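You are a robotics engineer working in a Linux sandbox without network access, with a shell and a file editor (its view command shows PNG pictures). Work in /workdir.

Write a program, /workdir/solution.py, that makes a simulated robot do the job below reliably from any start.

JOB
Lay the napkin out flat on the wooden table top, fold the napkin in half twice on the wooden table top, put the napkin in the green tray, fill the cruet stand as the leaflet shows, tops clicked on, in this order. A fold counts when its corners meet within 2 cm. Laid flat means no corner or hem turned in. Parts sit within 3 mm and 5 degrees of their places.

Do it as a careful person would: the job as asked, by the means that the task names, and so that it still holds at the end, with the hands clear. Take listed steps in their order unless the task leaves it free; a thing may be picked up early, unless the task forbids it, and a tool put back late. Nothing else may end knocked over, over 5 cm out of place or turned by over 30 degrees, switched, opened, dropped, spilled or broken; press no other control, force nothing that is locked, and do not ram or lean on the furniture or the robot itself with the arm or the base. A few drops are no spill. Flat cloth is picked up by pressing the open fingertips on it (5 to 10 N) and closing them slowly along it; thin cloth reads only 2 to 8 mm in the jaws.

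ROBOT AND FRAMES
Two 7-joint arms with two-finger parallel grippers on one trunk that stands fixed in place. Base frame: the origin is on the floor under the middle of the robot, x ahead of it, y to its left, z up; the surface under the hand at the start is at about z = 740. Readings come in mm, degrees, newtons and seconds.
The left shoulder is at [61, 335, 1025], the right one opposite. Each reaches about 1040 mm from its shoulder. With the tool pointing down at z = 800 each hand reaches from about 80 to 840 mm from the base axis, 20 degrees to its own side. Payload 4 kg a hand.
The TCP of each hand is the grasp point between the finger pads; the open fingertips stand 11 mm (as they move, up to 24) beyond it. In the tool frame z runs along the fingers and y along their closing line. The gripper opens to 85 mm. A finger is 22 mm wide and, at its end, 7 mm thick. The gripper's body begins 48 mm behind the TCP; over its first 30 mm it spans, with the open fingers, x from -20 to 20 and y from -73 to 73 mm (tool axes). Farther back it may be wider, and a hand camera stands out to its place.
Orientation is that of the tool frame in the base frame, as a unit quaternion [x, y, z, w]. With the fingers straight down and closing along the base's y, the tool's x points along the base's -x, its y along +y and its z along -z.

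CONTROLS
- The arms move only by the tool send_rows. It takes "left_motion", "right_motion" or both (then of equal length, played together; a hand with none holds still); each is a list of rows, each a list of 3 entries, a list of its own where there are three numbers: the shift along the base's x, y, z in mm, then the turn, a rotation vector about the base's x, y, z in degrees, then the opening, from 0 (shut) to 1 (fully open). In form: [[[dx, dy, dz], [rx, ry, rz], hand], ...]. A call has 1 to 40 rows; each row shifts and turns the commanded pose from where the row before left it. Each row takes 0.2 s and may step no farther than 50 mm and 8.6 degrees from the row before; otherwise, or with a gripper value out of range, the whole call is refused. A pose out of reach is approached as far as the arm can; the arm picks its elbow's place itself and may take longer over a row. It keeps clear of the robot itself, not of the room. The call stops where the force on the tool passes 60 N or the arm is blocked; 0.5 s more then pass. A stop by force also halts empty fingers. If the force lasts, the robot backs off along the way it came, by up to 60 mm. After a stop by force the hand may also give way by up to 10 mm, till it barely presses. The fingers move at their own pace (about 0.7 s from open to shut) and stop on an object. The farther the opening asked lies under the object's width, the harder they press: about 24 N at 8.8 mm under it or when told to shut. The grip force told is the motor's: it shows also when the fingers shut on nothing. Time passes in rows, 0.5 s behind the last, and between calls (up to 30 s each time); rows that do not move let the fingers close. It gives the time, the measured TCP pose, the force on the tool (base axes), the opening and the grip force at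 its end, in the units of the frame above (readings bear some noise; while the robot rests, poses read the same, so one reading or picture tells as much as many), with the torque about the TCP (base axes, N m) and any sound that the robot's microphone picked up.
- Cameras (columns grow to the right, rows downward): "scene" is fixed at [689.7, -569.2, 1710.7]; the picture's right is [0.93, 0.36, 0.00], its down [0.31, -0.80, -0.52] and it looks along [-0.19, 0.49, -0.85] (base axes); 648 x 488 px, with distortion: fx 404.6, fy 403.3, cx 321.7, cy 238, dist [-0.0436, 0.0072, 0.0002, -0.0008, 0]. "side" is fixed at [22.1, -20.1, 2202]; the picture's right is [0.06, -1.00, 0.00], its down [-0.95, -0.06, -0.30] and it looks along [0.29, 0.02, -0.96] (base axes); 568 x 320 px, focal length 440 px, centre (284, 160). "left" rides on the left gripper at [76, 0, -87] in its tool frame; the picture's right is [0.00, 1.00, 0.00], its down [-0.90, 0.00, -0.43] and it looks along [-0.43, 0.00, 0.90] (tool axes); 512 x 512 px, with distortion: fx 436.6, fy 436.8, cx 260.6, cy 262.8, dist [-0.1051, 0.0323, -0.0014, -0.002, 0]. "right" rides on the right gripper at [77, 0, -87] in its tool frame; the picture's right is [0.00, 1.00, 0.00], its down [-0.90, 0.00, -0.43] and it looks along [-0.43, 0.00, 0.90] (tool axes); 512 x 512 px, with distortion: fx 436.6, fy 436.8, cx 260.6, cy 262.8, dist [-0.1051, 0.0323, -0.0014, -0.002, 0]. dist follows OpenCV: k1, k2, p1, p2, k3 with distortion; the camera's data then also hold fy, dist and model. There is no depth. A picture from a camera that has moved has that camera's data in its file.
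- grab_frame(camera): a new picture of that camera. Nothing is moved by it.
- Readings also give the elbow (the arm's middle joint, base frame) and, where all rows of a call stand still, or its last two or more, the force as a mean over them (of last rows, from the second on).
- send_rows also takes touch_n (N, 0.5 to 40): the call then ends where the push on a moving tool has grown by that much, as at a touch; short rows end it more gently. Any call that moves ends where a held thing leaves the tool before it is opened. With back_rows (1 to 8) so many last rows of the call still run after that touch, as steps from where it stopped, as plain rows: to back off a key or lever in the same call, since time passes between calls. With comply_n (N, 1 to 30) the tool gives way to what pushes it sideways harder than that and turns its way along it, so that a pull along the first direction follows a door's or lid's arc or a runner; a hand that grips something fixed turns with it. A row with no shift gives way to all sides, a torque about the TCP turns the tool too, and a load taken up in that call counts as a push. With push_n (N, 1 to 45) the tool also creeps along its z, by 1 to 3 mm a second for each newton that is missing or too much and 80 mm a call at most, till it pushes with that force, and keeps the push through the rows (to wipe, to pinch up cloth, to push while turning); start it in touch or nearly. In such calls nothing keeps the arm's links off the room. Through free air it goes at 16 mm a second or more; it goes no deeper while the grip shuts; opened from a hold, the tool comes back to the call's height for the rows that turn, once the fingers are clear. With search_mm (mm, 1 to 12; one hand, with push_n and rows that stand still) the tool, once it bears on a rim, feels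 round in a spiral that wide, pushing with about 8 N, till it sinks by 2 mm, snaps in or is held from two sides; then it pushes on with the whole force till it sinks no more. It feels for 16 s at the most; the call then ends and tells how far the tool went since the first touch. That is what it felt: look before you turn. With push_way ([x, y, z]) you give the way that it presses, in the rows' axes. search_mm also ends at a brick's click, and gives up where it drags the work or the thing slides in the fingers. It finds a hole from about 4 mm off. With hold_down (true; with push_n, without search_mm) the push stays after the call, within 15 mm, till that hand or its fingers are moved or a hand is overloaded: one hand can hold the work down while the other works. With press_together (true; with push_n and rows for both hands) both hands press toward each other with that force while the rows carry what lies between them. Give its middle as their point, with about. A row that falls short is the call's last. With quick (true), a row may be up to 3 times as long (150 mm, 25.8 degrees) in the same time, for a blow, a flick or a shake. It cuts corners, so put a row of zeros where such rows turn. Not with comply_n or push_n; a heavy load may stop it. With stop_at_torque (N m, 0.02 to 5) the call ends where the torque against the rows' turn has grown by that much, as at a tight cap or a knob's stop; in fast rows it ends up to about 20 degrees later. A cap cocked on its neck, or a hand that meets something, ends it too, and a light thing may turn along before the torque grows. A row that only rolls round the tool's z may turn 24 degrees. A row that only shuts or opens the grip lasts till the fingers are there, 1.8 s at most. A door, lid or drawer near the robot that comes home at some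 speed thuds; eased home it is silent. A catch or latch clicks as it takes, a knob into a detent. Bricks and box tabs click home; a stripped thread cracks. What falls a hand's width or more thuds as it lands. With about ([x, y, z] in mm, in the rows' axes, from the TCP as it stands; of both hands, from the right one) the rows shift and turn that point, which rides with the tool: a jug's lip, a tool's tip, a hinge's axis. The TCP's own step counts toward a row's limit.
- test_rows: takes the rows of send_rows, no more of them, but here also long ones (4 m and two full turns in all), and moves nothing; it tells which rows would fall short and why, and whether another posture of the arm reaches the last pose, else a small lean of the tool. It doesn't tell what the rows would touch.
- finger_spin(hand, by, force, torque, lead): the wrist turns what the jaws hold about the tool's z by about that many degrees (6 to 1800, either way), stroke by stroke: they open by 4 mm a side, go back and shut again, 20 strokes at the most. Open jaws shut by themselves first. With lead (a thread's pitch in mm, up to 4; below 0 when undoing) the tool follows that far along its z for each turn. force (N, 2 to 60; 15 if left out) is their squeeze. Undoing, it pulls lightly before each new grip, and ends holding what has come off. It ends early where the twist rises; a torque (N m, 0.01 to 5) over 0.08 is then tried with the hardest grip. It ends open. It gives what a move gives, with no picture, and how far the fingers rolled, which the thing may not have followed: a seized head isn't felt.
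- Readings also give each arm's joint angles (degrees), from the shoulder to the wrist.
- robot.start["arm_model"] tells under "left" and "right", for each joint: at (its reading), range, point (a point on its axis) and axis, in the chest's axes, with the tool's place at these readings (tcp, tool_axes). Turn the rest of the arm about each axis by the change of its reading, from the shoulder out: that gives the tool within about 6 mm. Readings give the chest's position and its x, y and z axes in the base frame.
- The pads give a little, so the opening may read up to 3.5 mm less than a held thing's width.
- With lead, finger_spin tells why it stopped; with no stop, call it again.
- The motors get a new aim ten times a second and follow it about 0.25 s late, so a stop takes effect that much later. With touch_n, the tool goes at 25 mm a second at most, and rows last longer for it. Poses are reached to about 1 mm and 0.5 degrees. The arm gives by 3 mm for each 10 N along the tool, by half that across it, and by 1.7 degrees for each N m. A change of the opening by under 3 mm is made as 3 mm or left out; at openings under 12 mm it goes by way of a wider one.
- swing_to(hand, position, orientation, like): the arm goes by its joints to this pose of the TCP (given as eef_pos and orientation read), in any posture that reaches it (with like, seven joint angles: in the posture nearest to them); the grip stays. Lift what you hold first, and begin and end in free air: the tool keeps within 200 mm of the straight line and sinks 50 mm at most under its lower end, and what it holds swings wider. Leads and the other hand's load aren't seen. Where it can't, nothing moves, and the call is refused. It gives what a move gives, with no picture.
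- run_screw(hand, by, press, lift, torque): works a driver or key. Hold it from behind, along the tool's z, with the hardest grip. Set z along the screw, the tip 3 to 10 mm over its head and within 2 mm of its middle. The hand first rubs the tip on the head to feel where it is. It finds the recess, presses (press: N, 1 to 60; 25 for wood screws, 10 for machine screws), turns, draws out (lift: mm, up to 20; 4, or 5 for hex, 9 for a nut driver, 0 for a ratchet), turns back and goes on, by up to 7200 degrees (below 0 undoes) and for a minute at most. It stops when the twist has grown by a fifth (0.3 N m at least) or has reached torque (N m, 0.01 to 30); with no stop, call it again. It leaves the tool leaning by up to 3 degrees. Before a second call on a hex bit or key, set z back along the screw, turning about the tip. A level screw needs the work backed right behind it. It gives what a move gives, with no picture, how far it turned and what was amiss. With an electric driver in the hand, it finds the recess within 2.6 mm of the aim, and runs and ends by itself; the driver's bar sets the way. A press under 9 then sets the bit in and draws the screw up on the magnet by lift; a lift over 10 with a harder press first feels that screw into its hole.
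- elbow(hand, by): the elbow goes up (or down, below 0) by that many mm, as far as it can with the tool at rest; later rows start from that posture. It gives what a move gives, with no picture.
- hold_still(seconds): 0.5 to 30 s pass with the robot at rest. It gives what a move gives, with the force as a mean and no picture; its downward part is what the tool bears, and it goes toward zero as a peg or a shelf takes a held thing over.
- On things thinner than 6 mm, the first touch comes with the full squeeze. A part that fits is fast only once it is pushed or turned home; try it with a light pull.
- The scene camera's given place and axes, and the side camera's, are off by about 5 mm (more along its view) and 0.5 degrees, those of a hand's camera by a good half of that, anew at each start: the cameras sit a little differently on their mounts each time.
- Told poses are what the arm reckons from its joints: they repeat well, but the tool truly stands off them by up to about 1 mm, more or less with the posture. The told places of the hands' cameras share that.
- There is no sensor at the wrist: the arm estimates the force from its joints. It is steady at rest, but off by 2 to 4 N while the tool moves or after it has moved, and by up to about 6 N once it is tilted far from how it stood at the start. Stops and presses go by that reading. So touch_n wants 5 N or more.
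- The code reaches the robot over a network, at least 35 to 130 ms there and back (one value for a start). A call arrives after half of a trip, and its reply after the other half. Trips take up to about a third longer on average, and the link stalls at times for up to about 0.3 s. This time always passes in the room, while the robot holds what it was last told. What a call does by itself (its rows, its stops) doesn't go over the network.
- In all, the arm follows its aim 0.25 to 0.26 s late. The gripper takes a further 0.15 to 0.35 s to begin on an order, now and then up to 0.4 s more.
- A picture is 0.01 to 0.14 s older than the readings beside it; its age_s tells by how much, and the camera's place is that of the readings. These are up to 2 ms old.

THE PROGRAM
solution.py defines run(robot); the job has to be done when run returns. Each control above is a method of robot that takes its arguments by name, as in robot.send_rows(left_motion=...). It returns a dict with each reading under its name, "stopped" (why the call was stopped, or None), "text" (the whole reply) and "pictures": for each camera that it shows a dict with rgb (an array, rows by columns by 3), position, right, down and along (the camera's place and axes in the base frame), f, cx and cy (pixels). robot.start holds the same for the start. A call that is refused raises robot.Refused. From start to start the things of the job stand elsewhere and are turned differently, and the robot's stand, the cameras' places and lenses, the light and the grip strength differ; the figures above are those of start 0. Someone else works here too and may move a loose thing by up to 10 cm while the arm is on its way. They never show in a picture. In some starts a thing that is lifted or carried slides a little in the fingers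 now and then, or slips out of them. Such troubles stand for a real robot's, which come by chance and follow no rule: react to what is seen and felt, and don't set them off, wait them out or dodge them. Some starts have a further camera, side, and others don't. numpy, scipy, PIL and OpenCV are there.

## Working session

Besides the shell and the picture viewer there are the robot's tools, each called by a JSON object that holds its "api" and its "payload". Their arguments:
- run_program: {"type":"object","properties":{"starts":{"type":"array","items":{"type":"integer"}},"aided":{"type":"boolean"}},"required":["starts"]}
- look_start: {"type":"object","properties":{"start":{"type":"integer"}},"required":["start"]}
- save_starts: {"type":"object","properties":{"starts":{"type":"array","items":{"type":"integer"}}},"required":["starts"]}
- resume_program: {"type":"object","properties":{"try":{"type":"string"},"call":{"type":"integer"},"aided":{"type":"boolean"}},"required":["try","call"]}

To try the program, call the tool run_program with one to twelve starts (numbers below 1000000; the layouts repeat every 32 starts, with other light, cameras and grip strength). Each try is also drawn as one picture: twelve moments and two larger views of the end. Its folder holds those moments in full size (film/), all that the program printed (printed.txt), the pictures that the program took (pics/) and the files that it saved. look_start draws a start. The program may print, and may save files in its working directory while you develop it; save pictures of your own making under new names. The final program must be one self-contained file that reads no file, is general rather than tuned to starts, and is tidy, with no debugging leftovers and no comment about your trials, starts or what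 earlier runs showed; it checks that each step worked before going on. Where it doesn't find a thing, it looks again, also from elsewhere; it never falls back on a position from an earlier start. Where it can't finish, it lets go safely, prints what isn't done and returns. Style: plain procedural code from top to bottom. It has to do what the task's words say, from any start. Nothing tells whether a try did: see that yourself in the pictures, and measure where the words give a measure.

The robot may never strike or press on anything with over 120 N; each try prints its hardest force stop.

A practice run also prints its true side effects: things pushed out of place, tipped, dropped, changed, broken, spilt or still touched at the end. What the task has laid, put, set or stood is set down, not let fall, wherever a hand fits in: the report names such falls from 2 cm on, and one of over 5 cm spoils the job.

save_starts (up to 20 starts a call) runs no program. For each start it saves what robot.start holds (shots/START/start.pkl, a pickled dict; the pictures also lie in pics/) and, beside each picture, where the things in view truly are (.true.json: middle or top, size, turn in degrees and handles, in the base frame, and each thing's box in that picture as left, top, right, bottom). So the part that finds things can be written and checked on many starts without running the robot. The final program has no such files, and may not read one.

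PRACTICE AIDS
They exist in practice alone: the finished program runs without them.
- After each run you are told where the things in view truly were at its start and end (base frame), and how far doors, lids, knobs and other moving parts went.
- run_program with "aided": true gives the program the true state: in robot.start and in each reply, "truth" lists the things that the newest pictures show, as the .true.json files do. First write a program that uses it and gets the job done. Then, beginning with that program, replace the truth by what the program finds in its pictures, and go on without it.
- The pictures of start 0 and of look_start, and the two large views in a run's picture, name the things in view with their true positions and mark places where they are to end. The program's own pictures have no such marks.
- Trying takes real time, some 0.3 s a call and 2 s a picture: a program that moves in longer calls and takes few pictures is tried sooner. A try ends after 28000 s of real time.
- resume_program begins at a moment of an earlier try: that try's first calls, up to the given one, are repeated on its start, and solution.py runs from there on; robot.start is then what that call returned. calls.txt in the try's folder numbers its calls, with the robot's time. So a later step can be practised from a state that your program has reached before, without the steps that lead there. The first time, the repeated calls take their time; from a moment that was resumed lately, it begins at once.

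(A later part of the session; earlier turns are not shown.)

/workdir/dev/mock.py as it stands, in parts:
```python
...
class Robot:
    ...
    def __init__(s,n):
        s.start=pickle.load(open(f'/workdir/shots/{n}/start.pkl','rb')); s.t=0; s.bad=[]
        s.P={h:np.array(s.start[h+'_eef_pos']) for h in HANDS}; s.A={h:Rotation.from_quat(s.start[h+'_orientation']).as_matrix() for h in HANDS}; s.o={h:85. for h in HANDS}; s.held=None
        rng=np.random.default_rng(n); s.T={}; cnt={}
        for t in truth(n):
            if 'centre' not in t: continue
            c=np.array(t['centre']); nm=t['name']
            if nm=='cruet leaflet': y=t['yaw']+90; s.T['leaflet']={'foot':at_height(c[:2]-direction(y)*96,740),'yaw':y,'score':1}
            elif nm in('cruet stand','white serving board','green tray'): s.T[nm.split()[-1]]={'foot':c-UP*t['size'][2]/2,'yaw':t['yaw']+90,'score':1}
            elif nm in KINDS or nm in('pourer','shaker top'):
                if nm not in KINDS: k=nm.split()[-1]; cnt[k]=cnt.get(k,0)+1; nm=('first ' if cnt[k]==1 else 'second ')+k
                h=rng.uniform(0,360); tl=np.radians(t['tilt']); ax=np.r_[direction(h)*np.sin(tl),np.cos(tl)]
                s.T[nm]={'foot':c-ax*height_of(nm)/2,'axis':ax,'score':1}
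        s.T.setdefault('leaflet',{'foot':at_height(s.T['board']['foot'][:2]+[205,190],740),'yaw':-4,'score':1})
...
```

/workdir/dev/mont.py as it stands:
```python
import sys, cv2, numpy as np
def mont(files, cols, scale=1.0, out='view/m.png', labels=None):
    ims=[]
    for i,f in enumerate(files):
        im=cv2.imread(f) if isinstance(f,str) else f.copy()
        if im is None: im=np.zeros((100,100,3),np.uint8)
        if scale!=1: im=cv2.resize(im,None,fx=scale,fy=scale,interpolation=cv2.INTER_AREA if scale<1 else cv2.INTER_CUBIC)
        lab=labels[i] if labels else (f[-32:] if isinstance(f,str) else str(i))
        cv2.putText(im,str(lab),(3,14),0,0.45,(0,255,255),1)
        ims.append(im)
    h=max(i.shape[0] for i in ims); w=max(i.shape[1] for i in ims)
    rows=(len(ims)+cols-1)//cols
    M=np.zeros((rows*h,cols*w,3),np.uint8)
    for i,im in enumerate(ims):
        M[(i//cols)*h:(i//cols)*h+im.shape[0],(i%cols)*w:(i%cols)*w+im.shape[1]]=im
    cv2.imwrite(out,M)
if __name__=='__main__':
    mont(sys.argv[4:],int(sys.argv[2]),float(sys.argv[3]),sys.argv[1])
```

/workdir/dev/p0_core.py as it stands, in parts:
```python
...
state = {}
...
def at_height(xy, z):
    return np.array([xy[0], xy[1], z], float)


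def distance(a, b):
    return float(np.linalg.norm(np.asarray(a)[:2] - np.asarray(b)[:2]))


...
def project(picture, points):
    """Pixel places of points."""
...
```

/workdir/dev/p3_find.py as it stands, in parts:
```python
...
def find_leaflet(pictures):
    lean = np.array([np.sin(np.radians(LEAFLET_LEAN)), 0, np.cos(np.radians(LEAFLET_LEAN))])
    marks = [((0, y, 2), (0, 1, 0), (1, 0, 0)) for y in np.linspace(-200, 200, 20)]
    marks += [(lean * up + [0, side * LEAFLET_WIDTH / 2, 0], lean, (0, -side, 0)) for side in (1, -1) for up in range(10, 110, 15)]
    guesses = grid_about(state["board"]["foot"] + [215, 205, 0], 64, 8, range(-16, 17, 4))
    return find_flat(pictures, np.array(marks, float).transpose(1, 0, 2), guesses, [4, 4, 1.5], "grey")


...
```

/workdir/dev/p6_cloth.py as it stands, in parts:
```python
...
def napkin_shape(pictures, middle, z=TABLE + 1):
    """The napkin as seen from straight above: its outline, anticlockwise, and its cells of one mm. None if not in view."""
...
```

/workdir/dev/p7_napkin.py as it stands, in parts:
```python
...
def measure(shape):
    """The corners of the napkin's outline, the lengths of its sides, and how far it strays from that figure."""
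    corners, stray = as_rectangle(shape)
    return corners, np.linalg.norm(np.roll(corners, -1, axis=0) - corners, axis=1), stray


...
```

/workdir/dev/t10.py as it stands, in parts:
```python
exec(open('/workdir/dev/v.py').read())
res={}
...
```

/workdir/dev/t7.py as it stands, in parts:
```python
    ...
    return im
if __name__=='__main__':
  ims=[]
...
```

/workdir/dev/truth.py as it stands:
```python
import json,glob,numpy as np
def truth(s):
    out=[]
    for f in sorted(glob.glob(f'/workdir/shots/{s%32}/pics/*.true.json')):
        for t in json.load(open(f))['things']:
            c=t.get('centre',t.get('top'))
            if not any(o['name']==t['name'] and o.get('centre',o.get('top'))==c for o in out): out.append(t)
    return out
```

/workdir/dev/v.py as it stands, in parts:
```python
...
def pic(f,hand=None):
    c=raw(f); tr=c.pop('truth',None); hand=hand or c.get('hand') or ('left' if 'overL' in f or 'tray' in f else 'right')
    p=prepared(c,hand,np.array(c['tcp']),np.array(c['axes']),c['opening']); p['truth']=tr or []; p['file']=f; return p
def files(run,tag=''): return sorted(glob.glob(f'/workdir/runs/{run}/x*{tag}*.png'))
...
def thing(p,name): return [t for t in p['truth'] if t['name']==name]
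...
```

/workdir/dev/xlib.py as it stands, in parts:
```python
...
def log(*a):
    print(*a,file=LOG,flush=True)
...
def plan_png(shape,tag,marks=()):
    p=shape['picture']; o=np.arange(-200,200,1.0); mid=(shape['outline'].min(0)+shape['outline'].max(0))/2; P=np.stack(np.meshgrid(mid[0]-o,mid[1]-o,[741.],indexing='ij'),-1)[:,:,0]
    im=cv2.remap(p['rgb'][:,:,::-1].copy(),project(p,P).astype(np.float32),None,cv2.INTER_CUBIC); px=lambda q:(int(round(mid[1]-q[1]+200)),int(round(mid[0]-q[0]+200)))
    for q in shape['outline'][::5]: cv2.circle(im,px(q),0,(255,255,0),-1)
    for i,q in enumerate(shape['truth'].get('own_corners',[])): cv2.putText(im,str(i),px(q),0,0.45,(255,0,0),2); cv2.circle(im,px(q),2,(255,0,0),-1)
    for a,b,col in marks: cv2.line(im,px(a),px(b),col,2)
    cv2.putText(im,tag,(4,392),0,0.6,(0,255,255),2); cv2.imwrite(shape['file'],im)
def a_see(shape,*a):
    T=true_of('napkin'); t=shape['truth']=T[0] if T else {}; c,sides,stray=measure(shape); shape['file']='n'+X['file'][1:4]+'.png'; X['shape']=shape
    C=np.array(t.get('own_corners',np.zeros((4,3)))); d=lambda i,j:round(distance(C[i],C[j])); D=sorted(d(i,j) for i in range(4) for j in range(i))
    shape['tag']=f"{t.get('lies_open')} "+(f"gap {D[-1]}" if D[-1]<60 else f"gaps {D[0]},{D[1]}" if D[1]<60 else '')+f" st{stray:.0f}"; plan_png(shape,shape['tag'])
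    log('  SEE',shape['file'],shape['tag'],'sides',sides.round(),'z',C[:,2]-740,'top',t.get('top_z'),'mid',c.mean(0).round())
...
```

View /workdir/view/a.png

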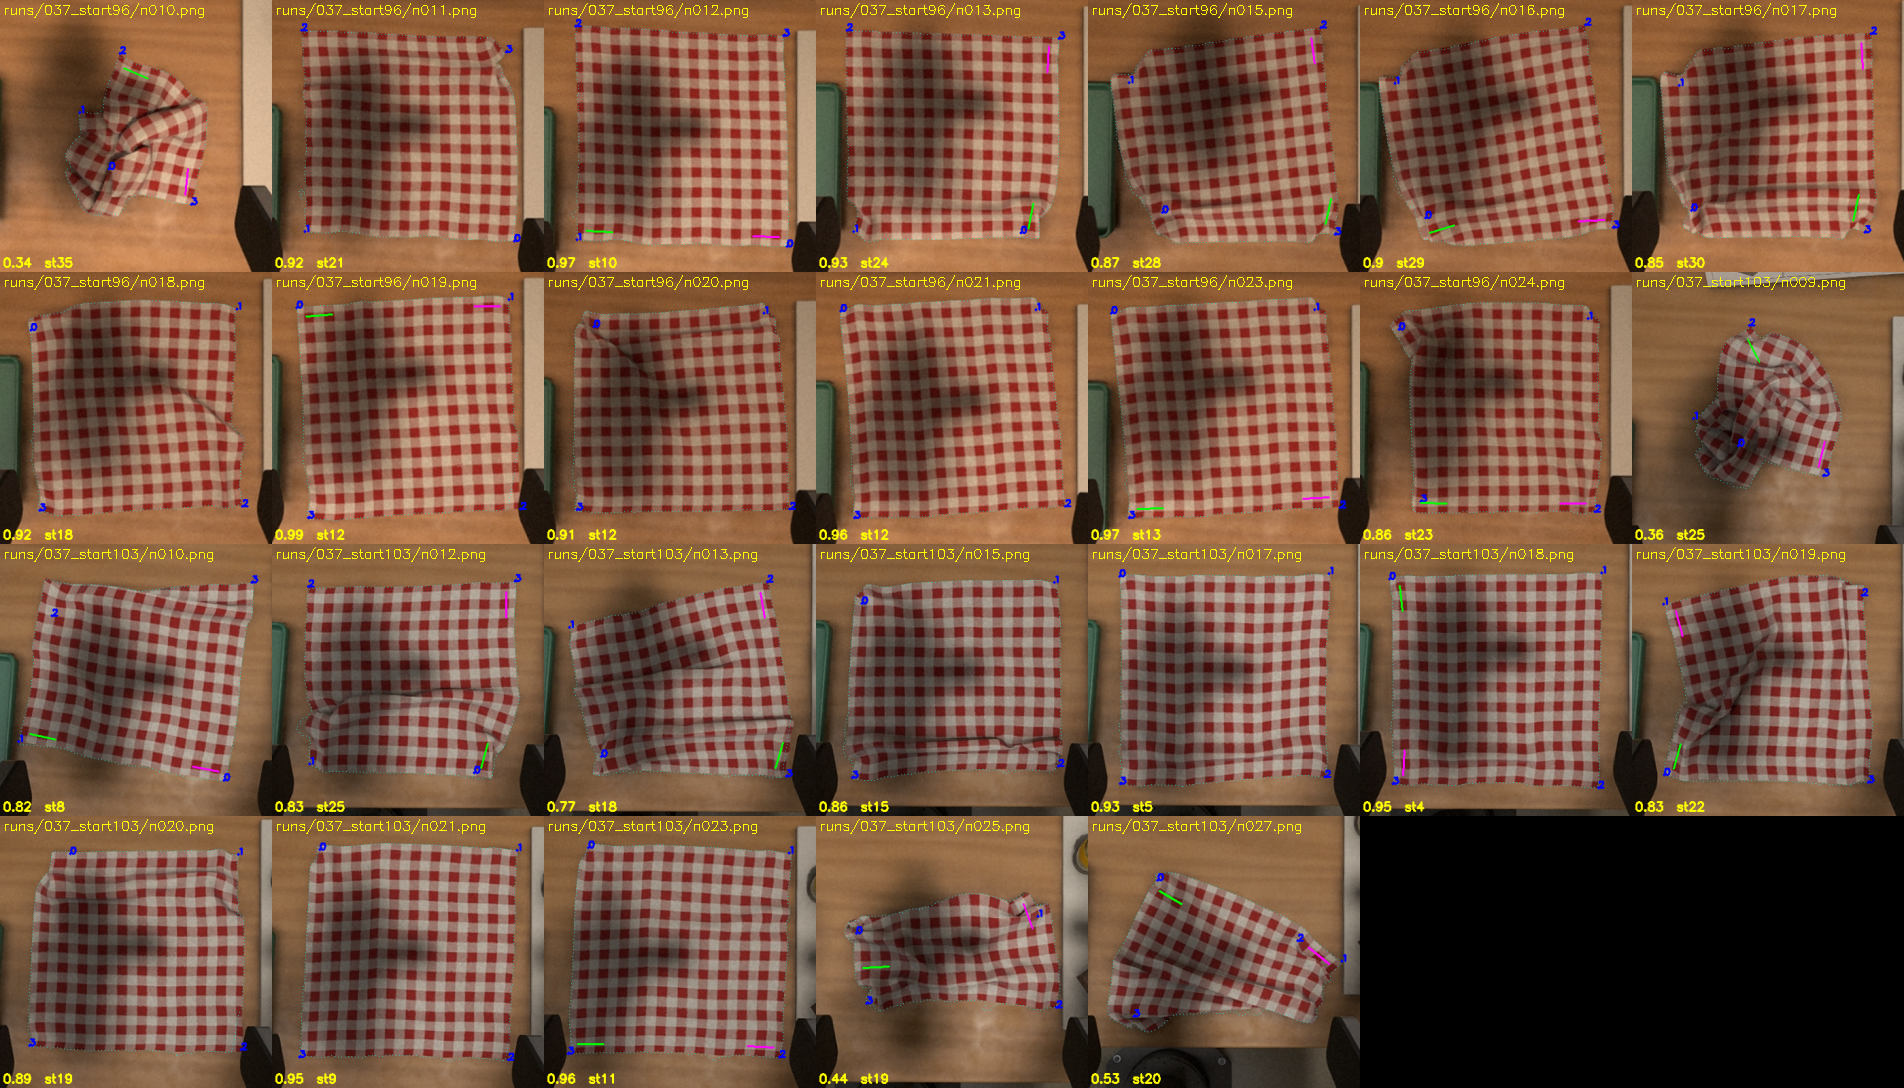

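```bash
cd /workdir && cat > dev/cl.sh <<'E'
#!/bin/bash
# cl.sh run_dir : log without call lines
grep -vE '^    c[0-9]|^[0-9]+ (send_rows|elbow|hold_still|swing_to|test_rows)' /workdir/runs/$1/log.txt
E
chmod +x dev/cl.sh; grep -hE 'SEE n[0-9]+.png 0.9[4-9]' runs/037_*/log.txt | cut -c1-120 | head -30; cat > dev/t11.py <<'E'
exec(open('/workdir/dev/v.py').read())
def setup(run):
    state.clear(); state['cameras']={}; F=files(run); P=[pic(F[0]),pic(F[1])]
    T={t['name']:t for t in truth(int(run.split('start')[1])%32) if 'centre' in t}
    for k,n in (('board','white serving board'),('tray','green tray')): state[k]={'foot':at_height(T[n]['centre'],740),'yaw':T[n]['yaw']+90}
    state['leaflet']=find_leaflet(P)
def load(run,n):
    p=pic(files(run)[n-1]); t=thing(p,'napkin')[0]; s=napkin_shape([p],np.array(t['centre'][:2])); s['picture']=p; s['truth']=t; return s
def plan(s,marks=(),R=190,k=1.3):
    p=s['picture']; o=np.arange(-R,R,1/k); mid=(s['outline'].min(0)+s['outline'].max(0))/2; P=np.stack(np.meshgrid(mid[0]-o,mid[1]-o,[741.],indexing='ij'),-1)[:,:,0]
    im=cv2.remap(np.clip(p['rgb'][:,:,::-1]*1.3,0,255).astype(np.uint8),project(p,P).astype(np.float32),None,cv2.INTER_CUBIC); px=lambda q:(int(round((mid[1]-q[1]+R)*k)),int(round((mid[0]-q[0]+R)*k)))
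    for q in s['outline'][::3]: cv2.circle(im,px(q),0,(255,255,0),-1)
    for q in s['truth']['own_corners']: cv2.circle(im,px(q),2,(255,0,0),-1)
    for a,b,col in marks: cv2.line(im,px(a),px(b),col,1)
    cv2.putText(im,f"{p['file'].split('start')[1][:8]} {s['truth']['lies_open']}",(4,im.shape[0]-8),0,0.6,(0,255,255),2); return im
def sheet(ims,cols,f='/workdir/view/a.png'):
    ims=ims+[ims[0]*0]*(-len(ims)%cols); cv2.imwrite(f,np.vstack([np.hstack(ims[i:i+cols]) for i in range(0,len(ims),cols)]))
if __name__=='__main__':
    ims=[]
    for run,ns in (('96',(12,19,23)),('103',(18,23)),('100',(13,)),('122',(12,))):
        run='037_start'+run; setup(run)
        for n in ns:
            try: s=load(run,n)
            except Exception as e: print(run,n,e); continue
            c=measure(s)[0]; ims.append(plan(s,[(a,b,(0,255,0)) for a,b in zip(c,np.roll(c,1,0))]))
            C=np.array(s['truth']['own_corners']); print(run,n,[round(distance(a,b)) for a,b in zip(C,np.roll(C,1,0))],round(len(s['cells'])/312**2,3),s['truth']['lies_open'])
    sheet(ims,4)
E
cd dev; python3 t11.py
```

```text
  SEE n013.png 0.98  st17 sides [317. 309. 314. 314.] z [1. 1. 1. 1.] top 749.0 mid [483.  14.]
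  SEE n018.png 0.95  st4 sides [313. 309. 305. 302.] z [1. 1. 1. 1.] top 753.0 mid [ 517. -165.]
  SEE n021.png 0.95  st9 sides [310. 302. 313. 308.] z [1. 4. 2. 2.] top 756.0 mid [ 563. -183.]
  SEE n023.png 0.96  st11 sides [303. 312. 306. 315.] z [1. 2. 3. 2.] top 755.0 mid [ 562. -192.]
  SEE n014.png 0.99  st5 sides [312. 309. 316. 309.] z [8. 3. 1. 1.] top 748.0 mid [496.  40.]
  SEE n019.png 0.97  st9 sides [310. 304. 318. 310.] z [4. 1. 1. 4.] top 755.0 mid [461. -21.]
  SEE n021.png 0.98  st7 sides [307. 316. 315. 308.] z [3. 1. 1. 4.] top 755.0 mid [461. -21.]
  SEE n021.png 0.95  st5 sides [311. 303. 310. 299.] z [5. 1. 2. 1.] top 748.0 mid [462. -21.]
  SEE n022.png 0.97  st6 sides [310. 312. 302. 309.] z [4. 1. 1. 1.] top 746.0 mid [463. -21.]
  SEE n026.png 0.96  st10 sides [308. 311. 314. 296.] z [2. 1. 1. 1.] top 755.0 mid [464.   1.]
  SEE n028.png 0.96  st8 sides [303. 308. 313. 312.] z [9. 1. 1. 1.] top 749.0 mid [465.  -0.]
  SEE n030.png 0.95  st5 sides [307. 309. 296. 308.] z [11.  1.  1.  1.] top 754.0 mid [468.   1.]
  SEE n032.png 0.96  st6 sides [306. 313. 316. 304.] z [10.  1.  1.  1.] top 750.0 mid [469.   1.]
  SEE n016.png 0.99  st5 sides [313. 307. 316. 313.] z [1. 1. 1. 1.] top 747.0 mid [ 395. -133.]
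  SEE n035.png 0.95  st17 sides [308. 297. 319. 306.] z [1. 2. 4. 1.] top 755.0 mid [408. -99.]
  SEE n037.png 0.94  st22 sides [305. 304. 297. 316.] z [1. 2. 4. 1.] top 765.0 mid [408. -87.]
  SEE n013.png 0.98  st13 sides [311. 305. 314. 311.] z [1. 1. 1. 1.] top 747.0 mid [463. -73.]
  SEE n012.png 0.97  st10 sides [307. 304. 316. 311.] z [1. 1. 1. 1.] top 748.0 mid [488.   7.]
  SEE n019.png 0.99  st12 sides [314. 311. 316. 308.] z [1. 1. 1. 9.] top 749.0 mid [456.   8.]
  SEE n021.png 0.96  st12 sides [309. 300. 314. 310.] z [1. 1. 1. 6.] top 748.0 mid [494.  23.]
  SEE n023.png 0.97  st13 sides [309. 314. 310. 308.] z [1. 1. 1. 6.] top 748.0 mid [494.  23.]
037_start96 12 [310, 309, 315, 306] 0.988 0.97
037_start96 19 [309, 312, 308, 312] 1.003 0.99
037_start96 23 [302, 299, 293, 310] 0.991 0.97
037_start103 18 [301, 312, 316, 302] 0.973 0.95
037_start103 23 [304, 295, 300, 311] 0.981 0.96
037_start100 13 [313, 313, 316, 303] 1.021 0.98
037_start122 12 [291, 307, 301, 296] 0.928 0.92
```

View /workdir/view/a.png

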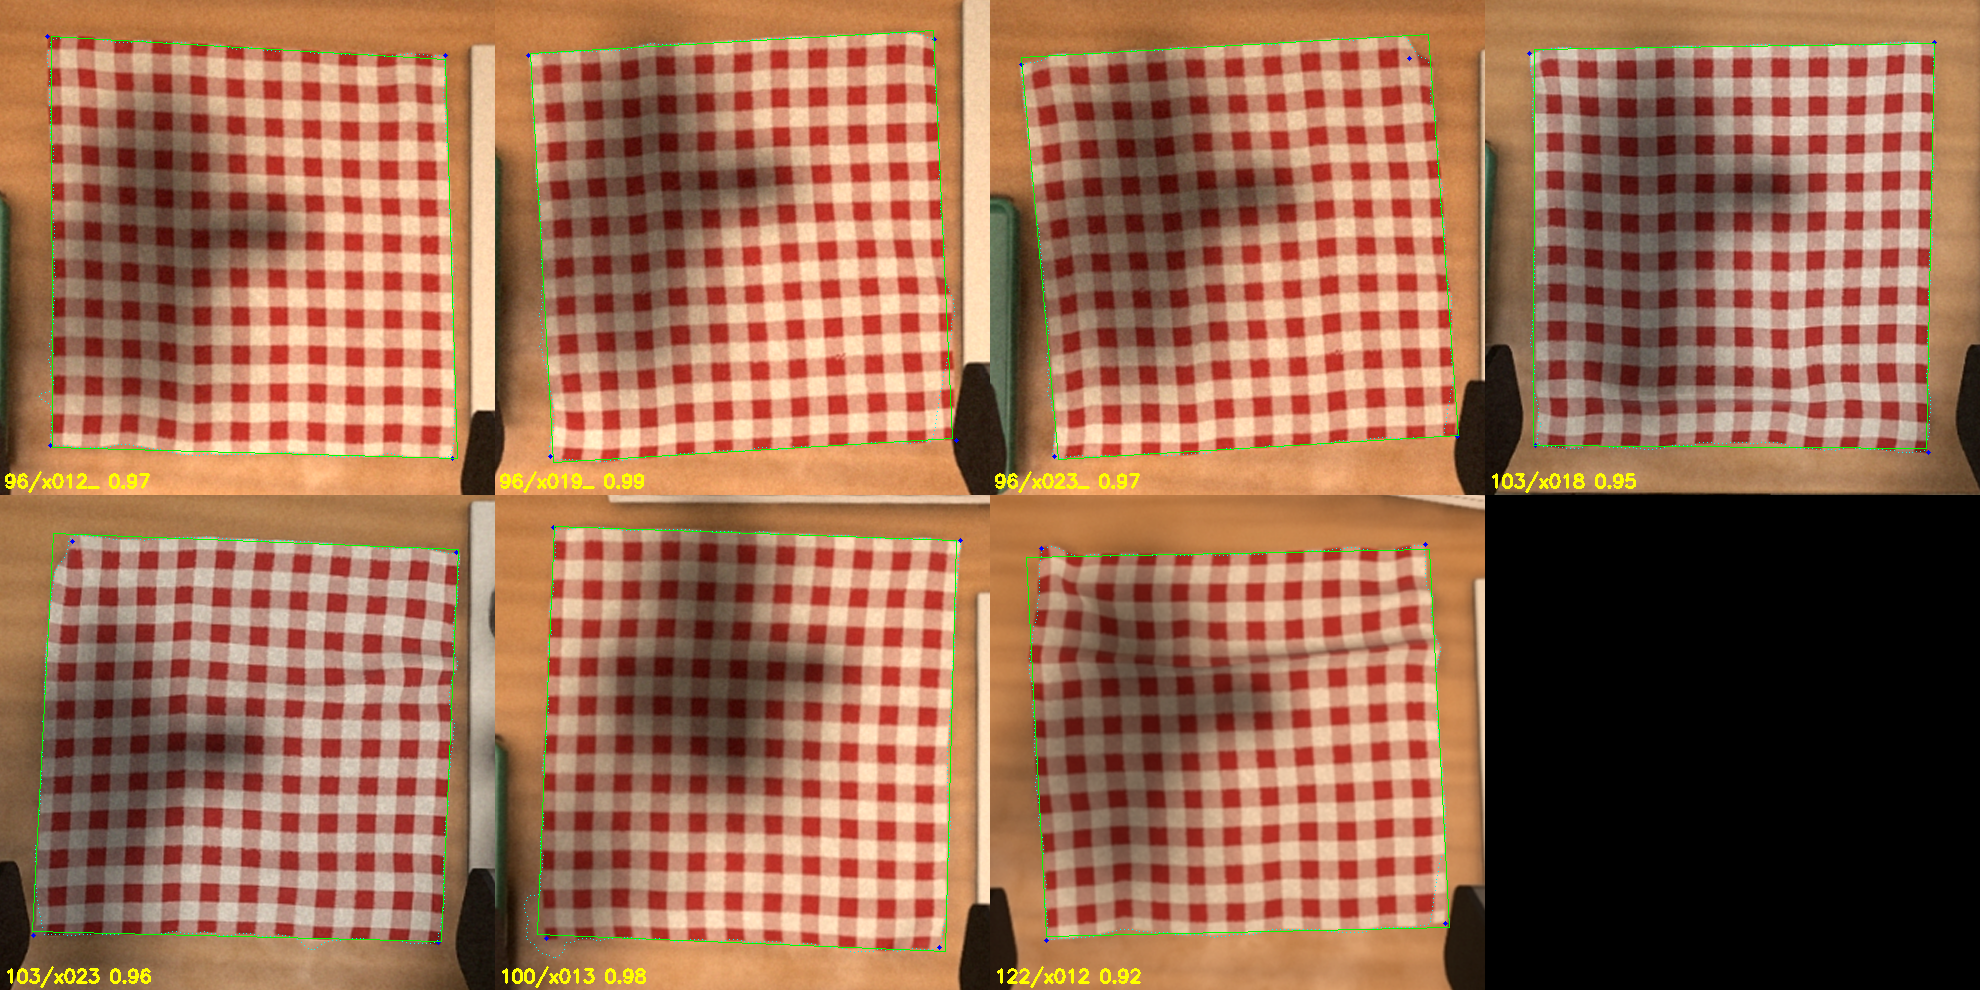

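```bash
cd /workdir && python3 dev/mont.py view/a.png 9 0.53 $(ls runs/037_start100/n*.png | tail -n +2 | head -9) $(ls runs/037_start105/n*.png | tail -n +2 | head -9) $(ls runs/037_start126/n*.png | tail -n +2 | head -9) $(ls runs/037_start122/n*.png | tail -n +2 | head -9) $(ls runs/037_start119/n*.png | tail -n +3 | head -9); for s in 100 105 126; do echo == $s; dev/cl.sh 037_start$s | sed -n '/DONE clear/,/do_napkin/p' | grep -E 'corners|pinch|laid|test' | cut -c1-110 | sed 's/^ *//' | paste -sd' ' | sed 's/corners/\n/g; s/pinch 38//g; s/ lean /\//g; s/ yaw //g; s/\[[^]]*\]//g' | cut -c1-250; done
```

```text
== 100

 0.63(10):3/2 0.50(10):2/46 0.34(11):2/1  l-40/0 o2.0 r-99/0 o2.0 laid   span 219 l o2.0 err 2 r o2.0 err 2 
 0.85(00):0/2 0.80(10):1/2 0.55(10):3/39 0.35(11):2/5  l-6/0 o6.0 r-17/0 o2.0 laid   span 222 l o2.0 err 2 r o2.0 err 1 
 0.86(00):0/1 0.82(10):1/0 0.61(01):3/3  l-0/6 o2.0 r-5/6 o7.6 laid   span 262 l o2.0 err 1 r o0.0 err 0 
 0.74(10):1/1 0.48(01):3/73  l-81/0 o2.0 r-67/0 o2.0 laid   span 267 l o2.0 err 1 r o2.0 err 2 
 0.69(00):0/3 0.66(10):1/23 0.34(11):2/34  l79/0 o2.8 r89/0 o6.0 laid   span 163 l o2.4 err 441 r o1.6 err 451 
 0.71(00):0/1 0.37(10):3/114 0.31(00):1/31  l-129/24 o1.6 r177/0 o2.0 laid   span 138 l o1.6 err 2 r o2.0 err 2 
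 0.55(11):2/2 0.29(10):0/71  l10/0 o2.0 r-62/0 o5.2 laid   span 264 l o2.0 err 1 r o2.8 err 2 
 0.47(11):2/38 0.31(11):2/5  l-1/0 o1.6 r-1/0 o3.2 laid   span 268 l o1.6 err 1 r o3.2 err 2 
 0.37(11):2/12  l17/0 o4.8 r17/0 o2.0 laid   span 261 l o2.4 err 1 r o2.0 err 2 UNFINISHED do_napkin the napkin could not be laid flat
== 105

 0.58(10):3/3 0.46(11):2/4 0.34(00):1/60 0.29(00):1/3  l-36/0 o2.0 r-98/0 o2.0 laid   span 223 l o2.0 err 445 r o2.0 err 435 
 0.52(10):3/1 0.36(01):2/6  l-2/0 o8.0 r13/0 o2.0 laid   span 206 l o2.0 err 447 r o2.0 err 430 
 0.54(11):2/14  l29/0 o1.5 r29/0 o2.7 laid   span 209 l o1.5 err 1 r o2.7 err 1 
 0.72(10):3/2 0.53(11):2/3 0.37(01):3/133 0.31(01):1/98  l-84/0 o2.4 r-25/0 o2.0 laid   span 225 l o2.4 err 4 r o2.0 err 2 
 0.90(00):0/0 0.63(10):2/43 0.45(11):1/33  l7/0 o1.5 r33/0 o4.4 laid   span 184 l o1.5 err 2 r o2.0 err 2 
 0.82(00):0/2 0.70(01):3/1 0.65(11):2/5 0.55(10):1/44 0.35(10):1/49  l-91/0 o2.0 r-64/0 o2.0 laid   span 224 l o2.0 err 446 r o2.0 err 447 
 0.65(01):3/1 0.63(00):0/51 0.59(00):1/48 0.33(00):0/6  l-34/0 o2.0 r6/0 o2.0 laid   span 226 l o2.0 err 445 r o2.0 err 439 
 0.71(01):3/1 0.51(00):0/20  l20/12 o2.0 r20/0 o2.0 laid   span 256 l o2.0 err 2 r o2.0 err 1 
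 0.74(11):2/2 0.41(10):0/6 0.33(10):3/79 0.31(00):3/1  l-74/6 o2.0 r-92/2 o1.5 laid   span 172 l o2.0 err 429 r o1.5 err 415 UNFINISHED do_napkin the napkin could not be laid flat
== 126

 0.71(01):2/14 0.45(11):3/20 0.32(00):1/39 0.30(10):1/47  l-12/0 o0.0 r-99/0 o2.1 
 0.67(01):2/15 0.28(00):1/45  l-105/6 o2.3 r-63/0 o2.1 laid   span 197 l o2.3 err 2 r o2.1 err 1 
 0.84(00):0/4 0.64(10):1/3 0.59(01):2/20  l54/0 o1.6 r-7/0 o2.1 laid   span 206 l o1.6 err 447 r o2.1 err 432 
 0.77(10):1/2 0.28(01):2/43  l16/0 o0.0 r-3/0 o2.1 
 0.55(10):1/2  l-9/0 o1.6 r-1/0 o1.6 laid   span 206 l o2.1 err 445 r o1.6 err 436 
 0.61(10):1/1 0.40(00):0/1 0.27(01):3/32  l9/0 o1.6 r-18/12 o2.1 laid   span 258 l o1.6 err 1 r o2.1 err 2 
 0.39(10):1/2  l-57/0 o2.1 r-32/0 o2.1 laid   span 227 l o2.1 err 1 r o2.1 err 2 
 0.89(00):0/2 0.37(11):3/65 0.32(11):2/10 0.31(10):1/11  l68/0 o2.9 r76/0 o2.1 laid   span 192 l o2.3 err 441 r o2.1 err 431 
 0.41(00):1/73 0.33(11):2/19 0.31(01):0/26 0.31(00):1/60  l-11/0 o7.3 r-14/0 o6.8 laid   span 156 l o2.1 err 432 r o1.3 err 410 UNFINISHED do_napkin the napkin could not be laid flat
```

View /workdir/view/a.png

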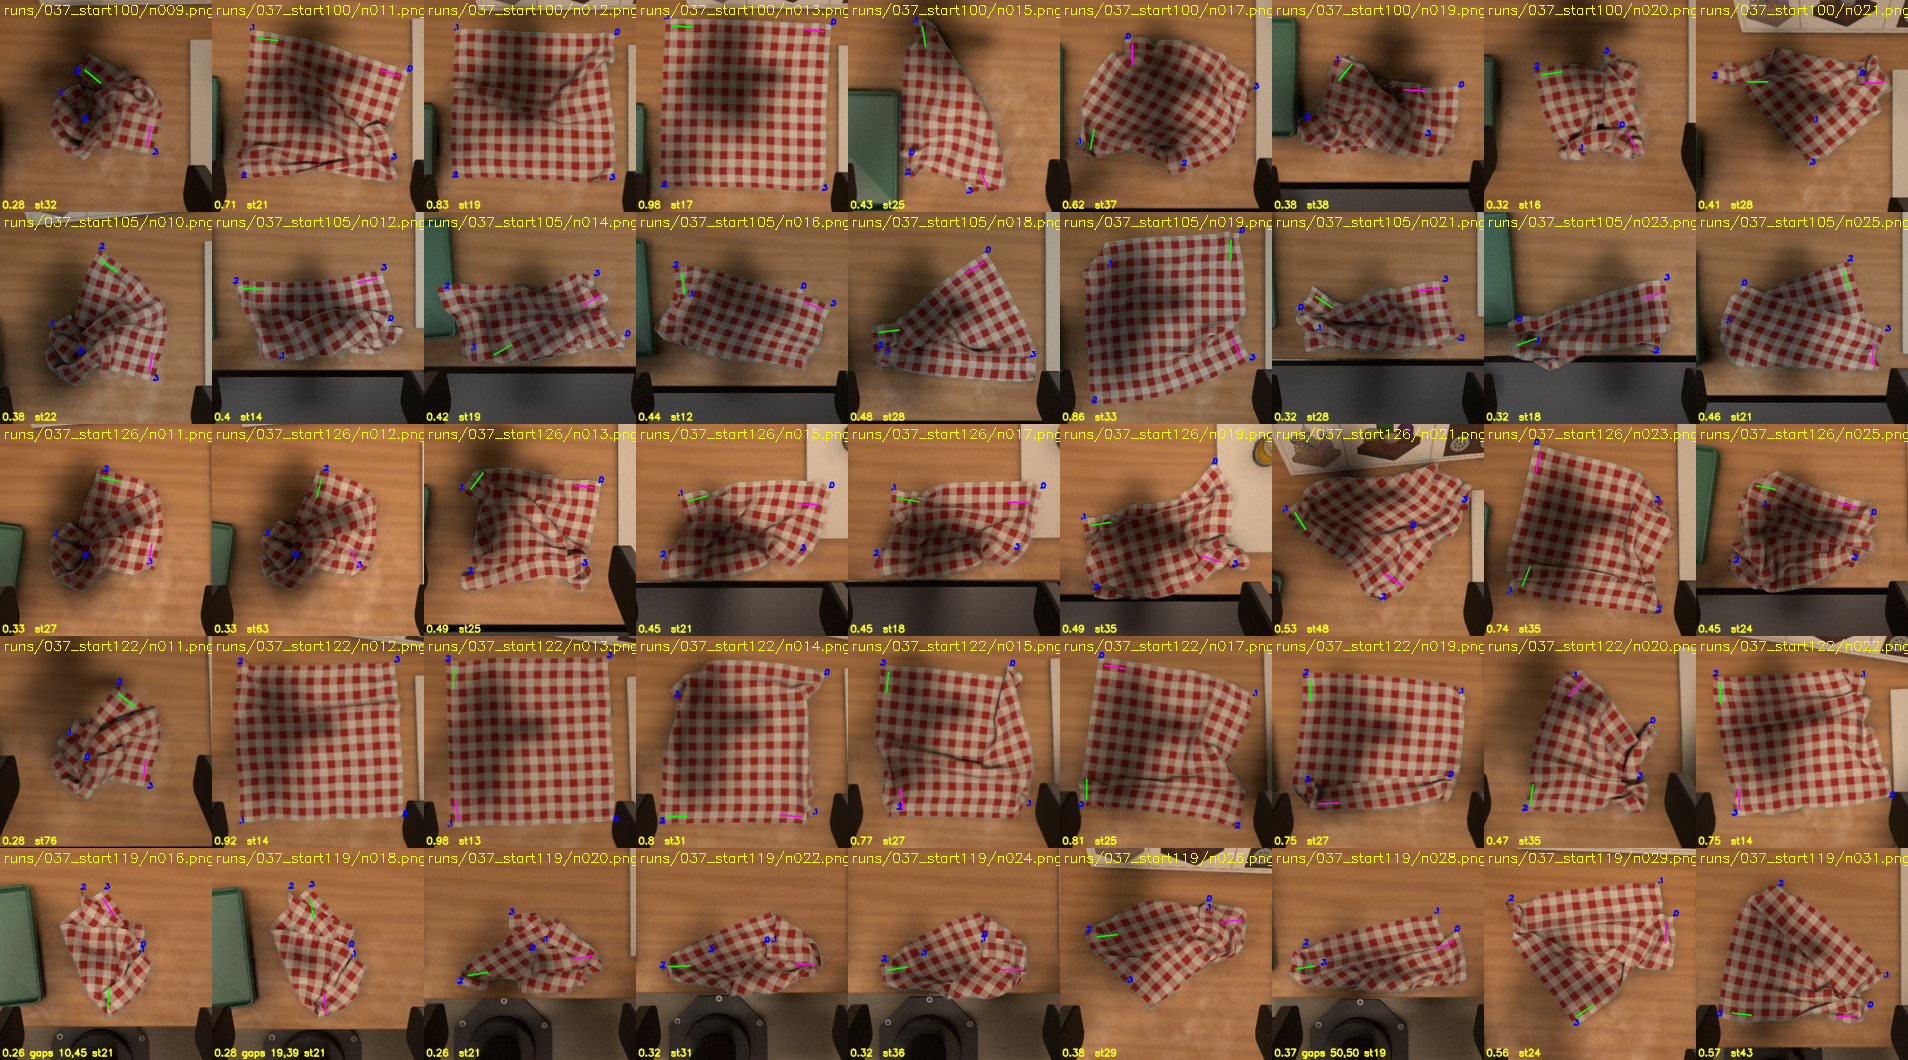

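```bash
cd /workdir && wc -l dev/p*.py
```

```text
  257 dev/p0_core.py
  132 dev/p1_look.py
  154 dev/p2_room.py
  228 dev/p3_find.py
  166 dev/p4_survey.py
  368 dev/p5_parts.py
   87 dev/p6_cloth.py
  493 dev/p7_napkin.py
   35 dev/p8_job.py
   11 dev/p9_run.py
 1931 total
```

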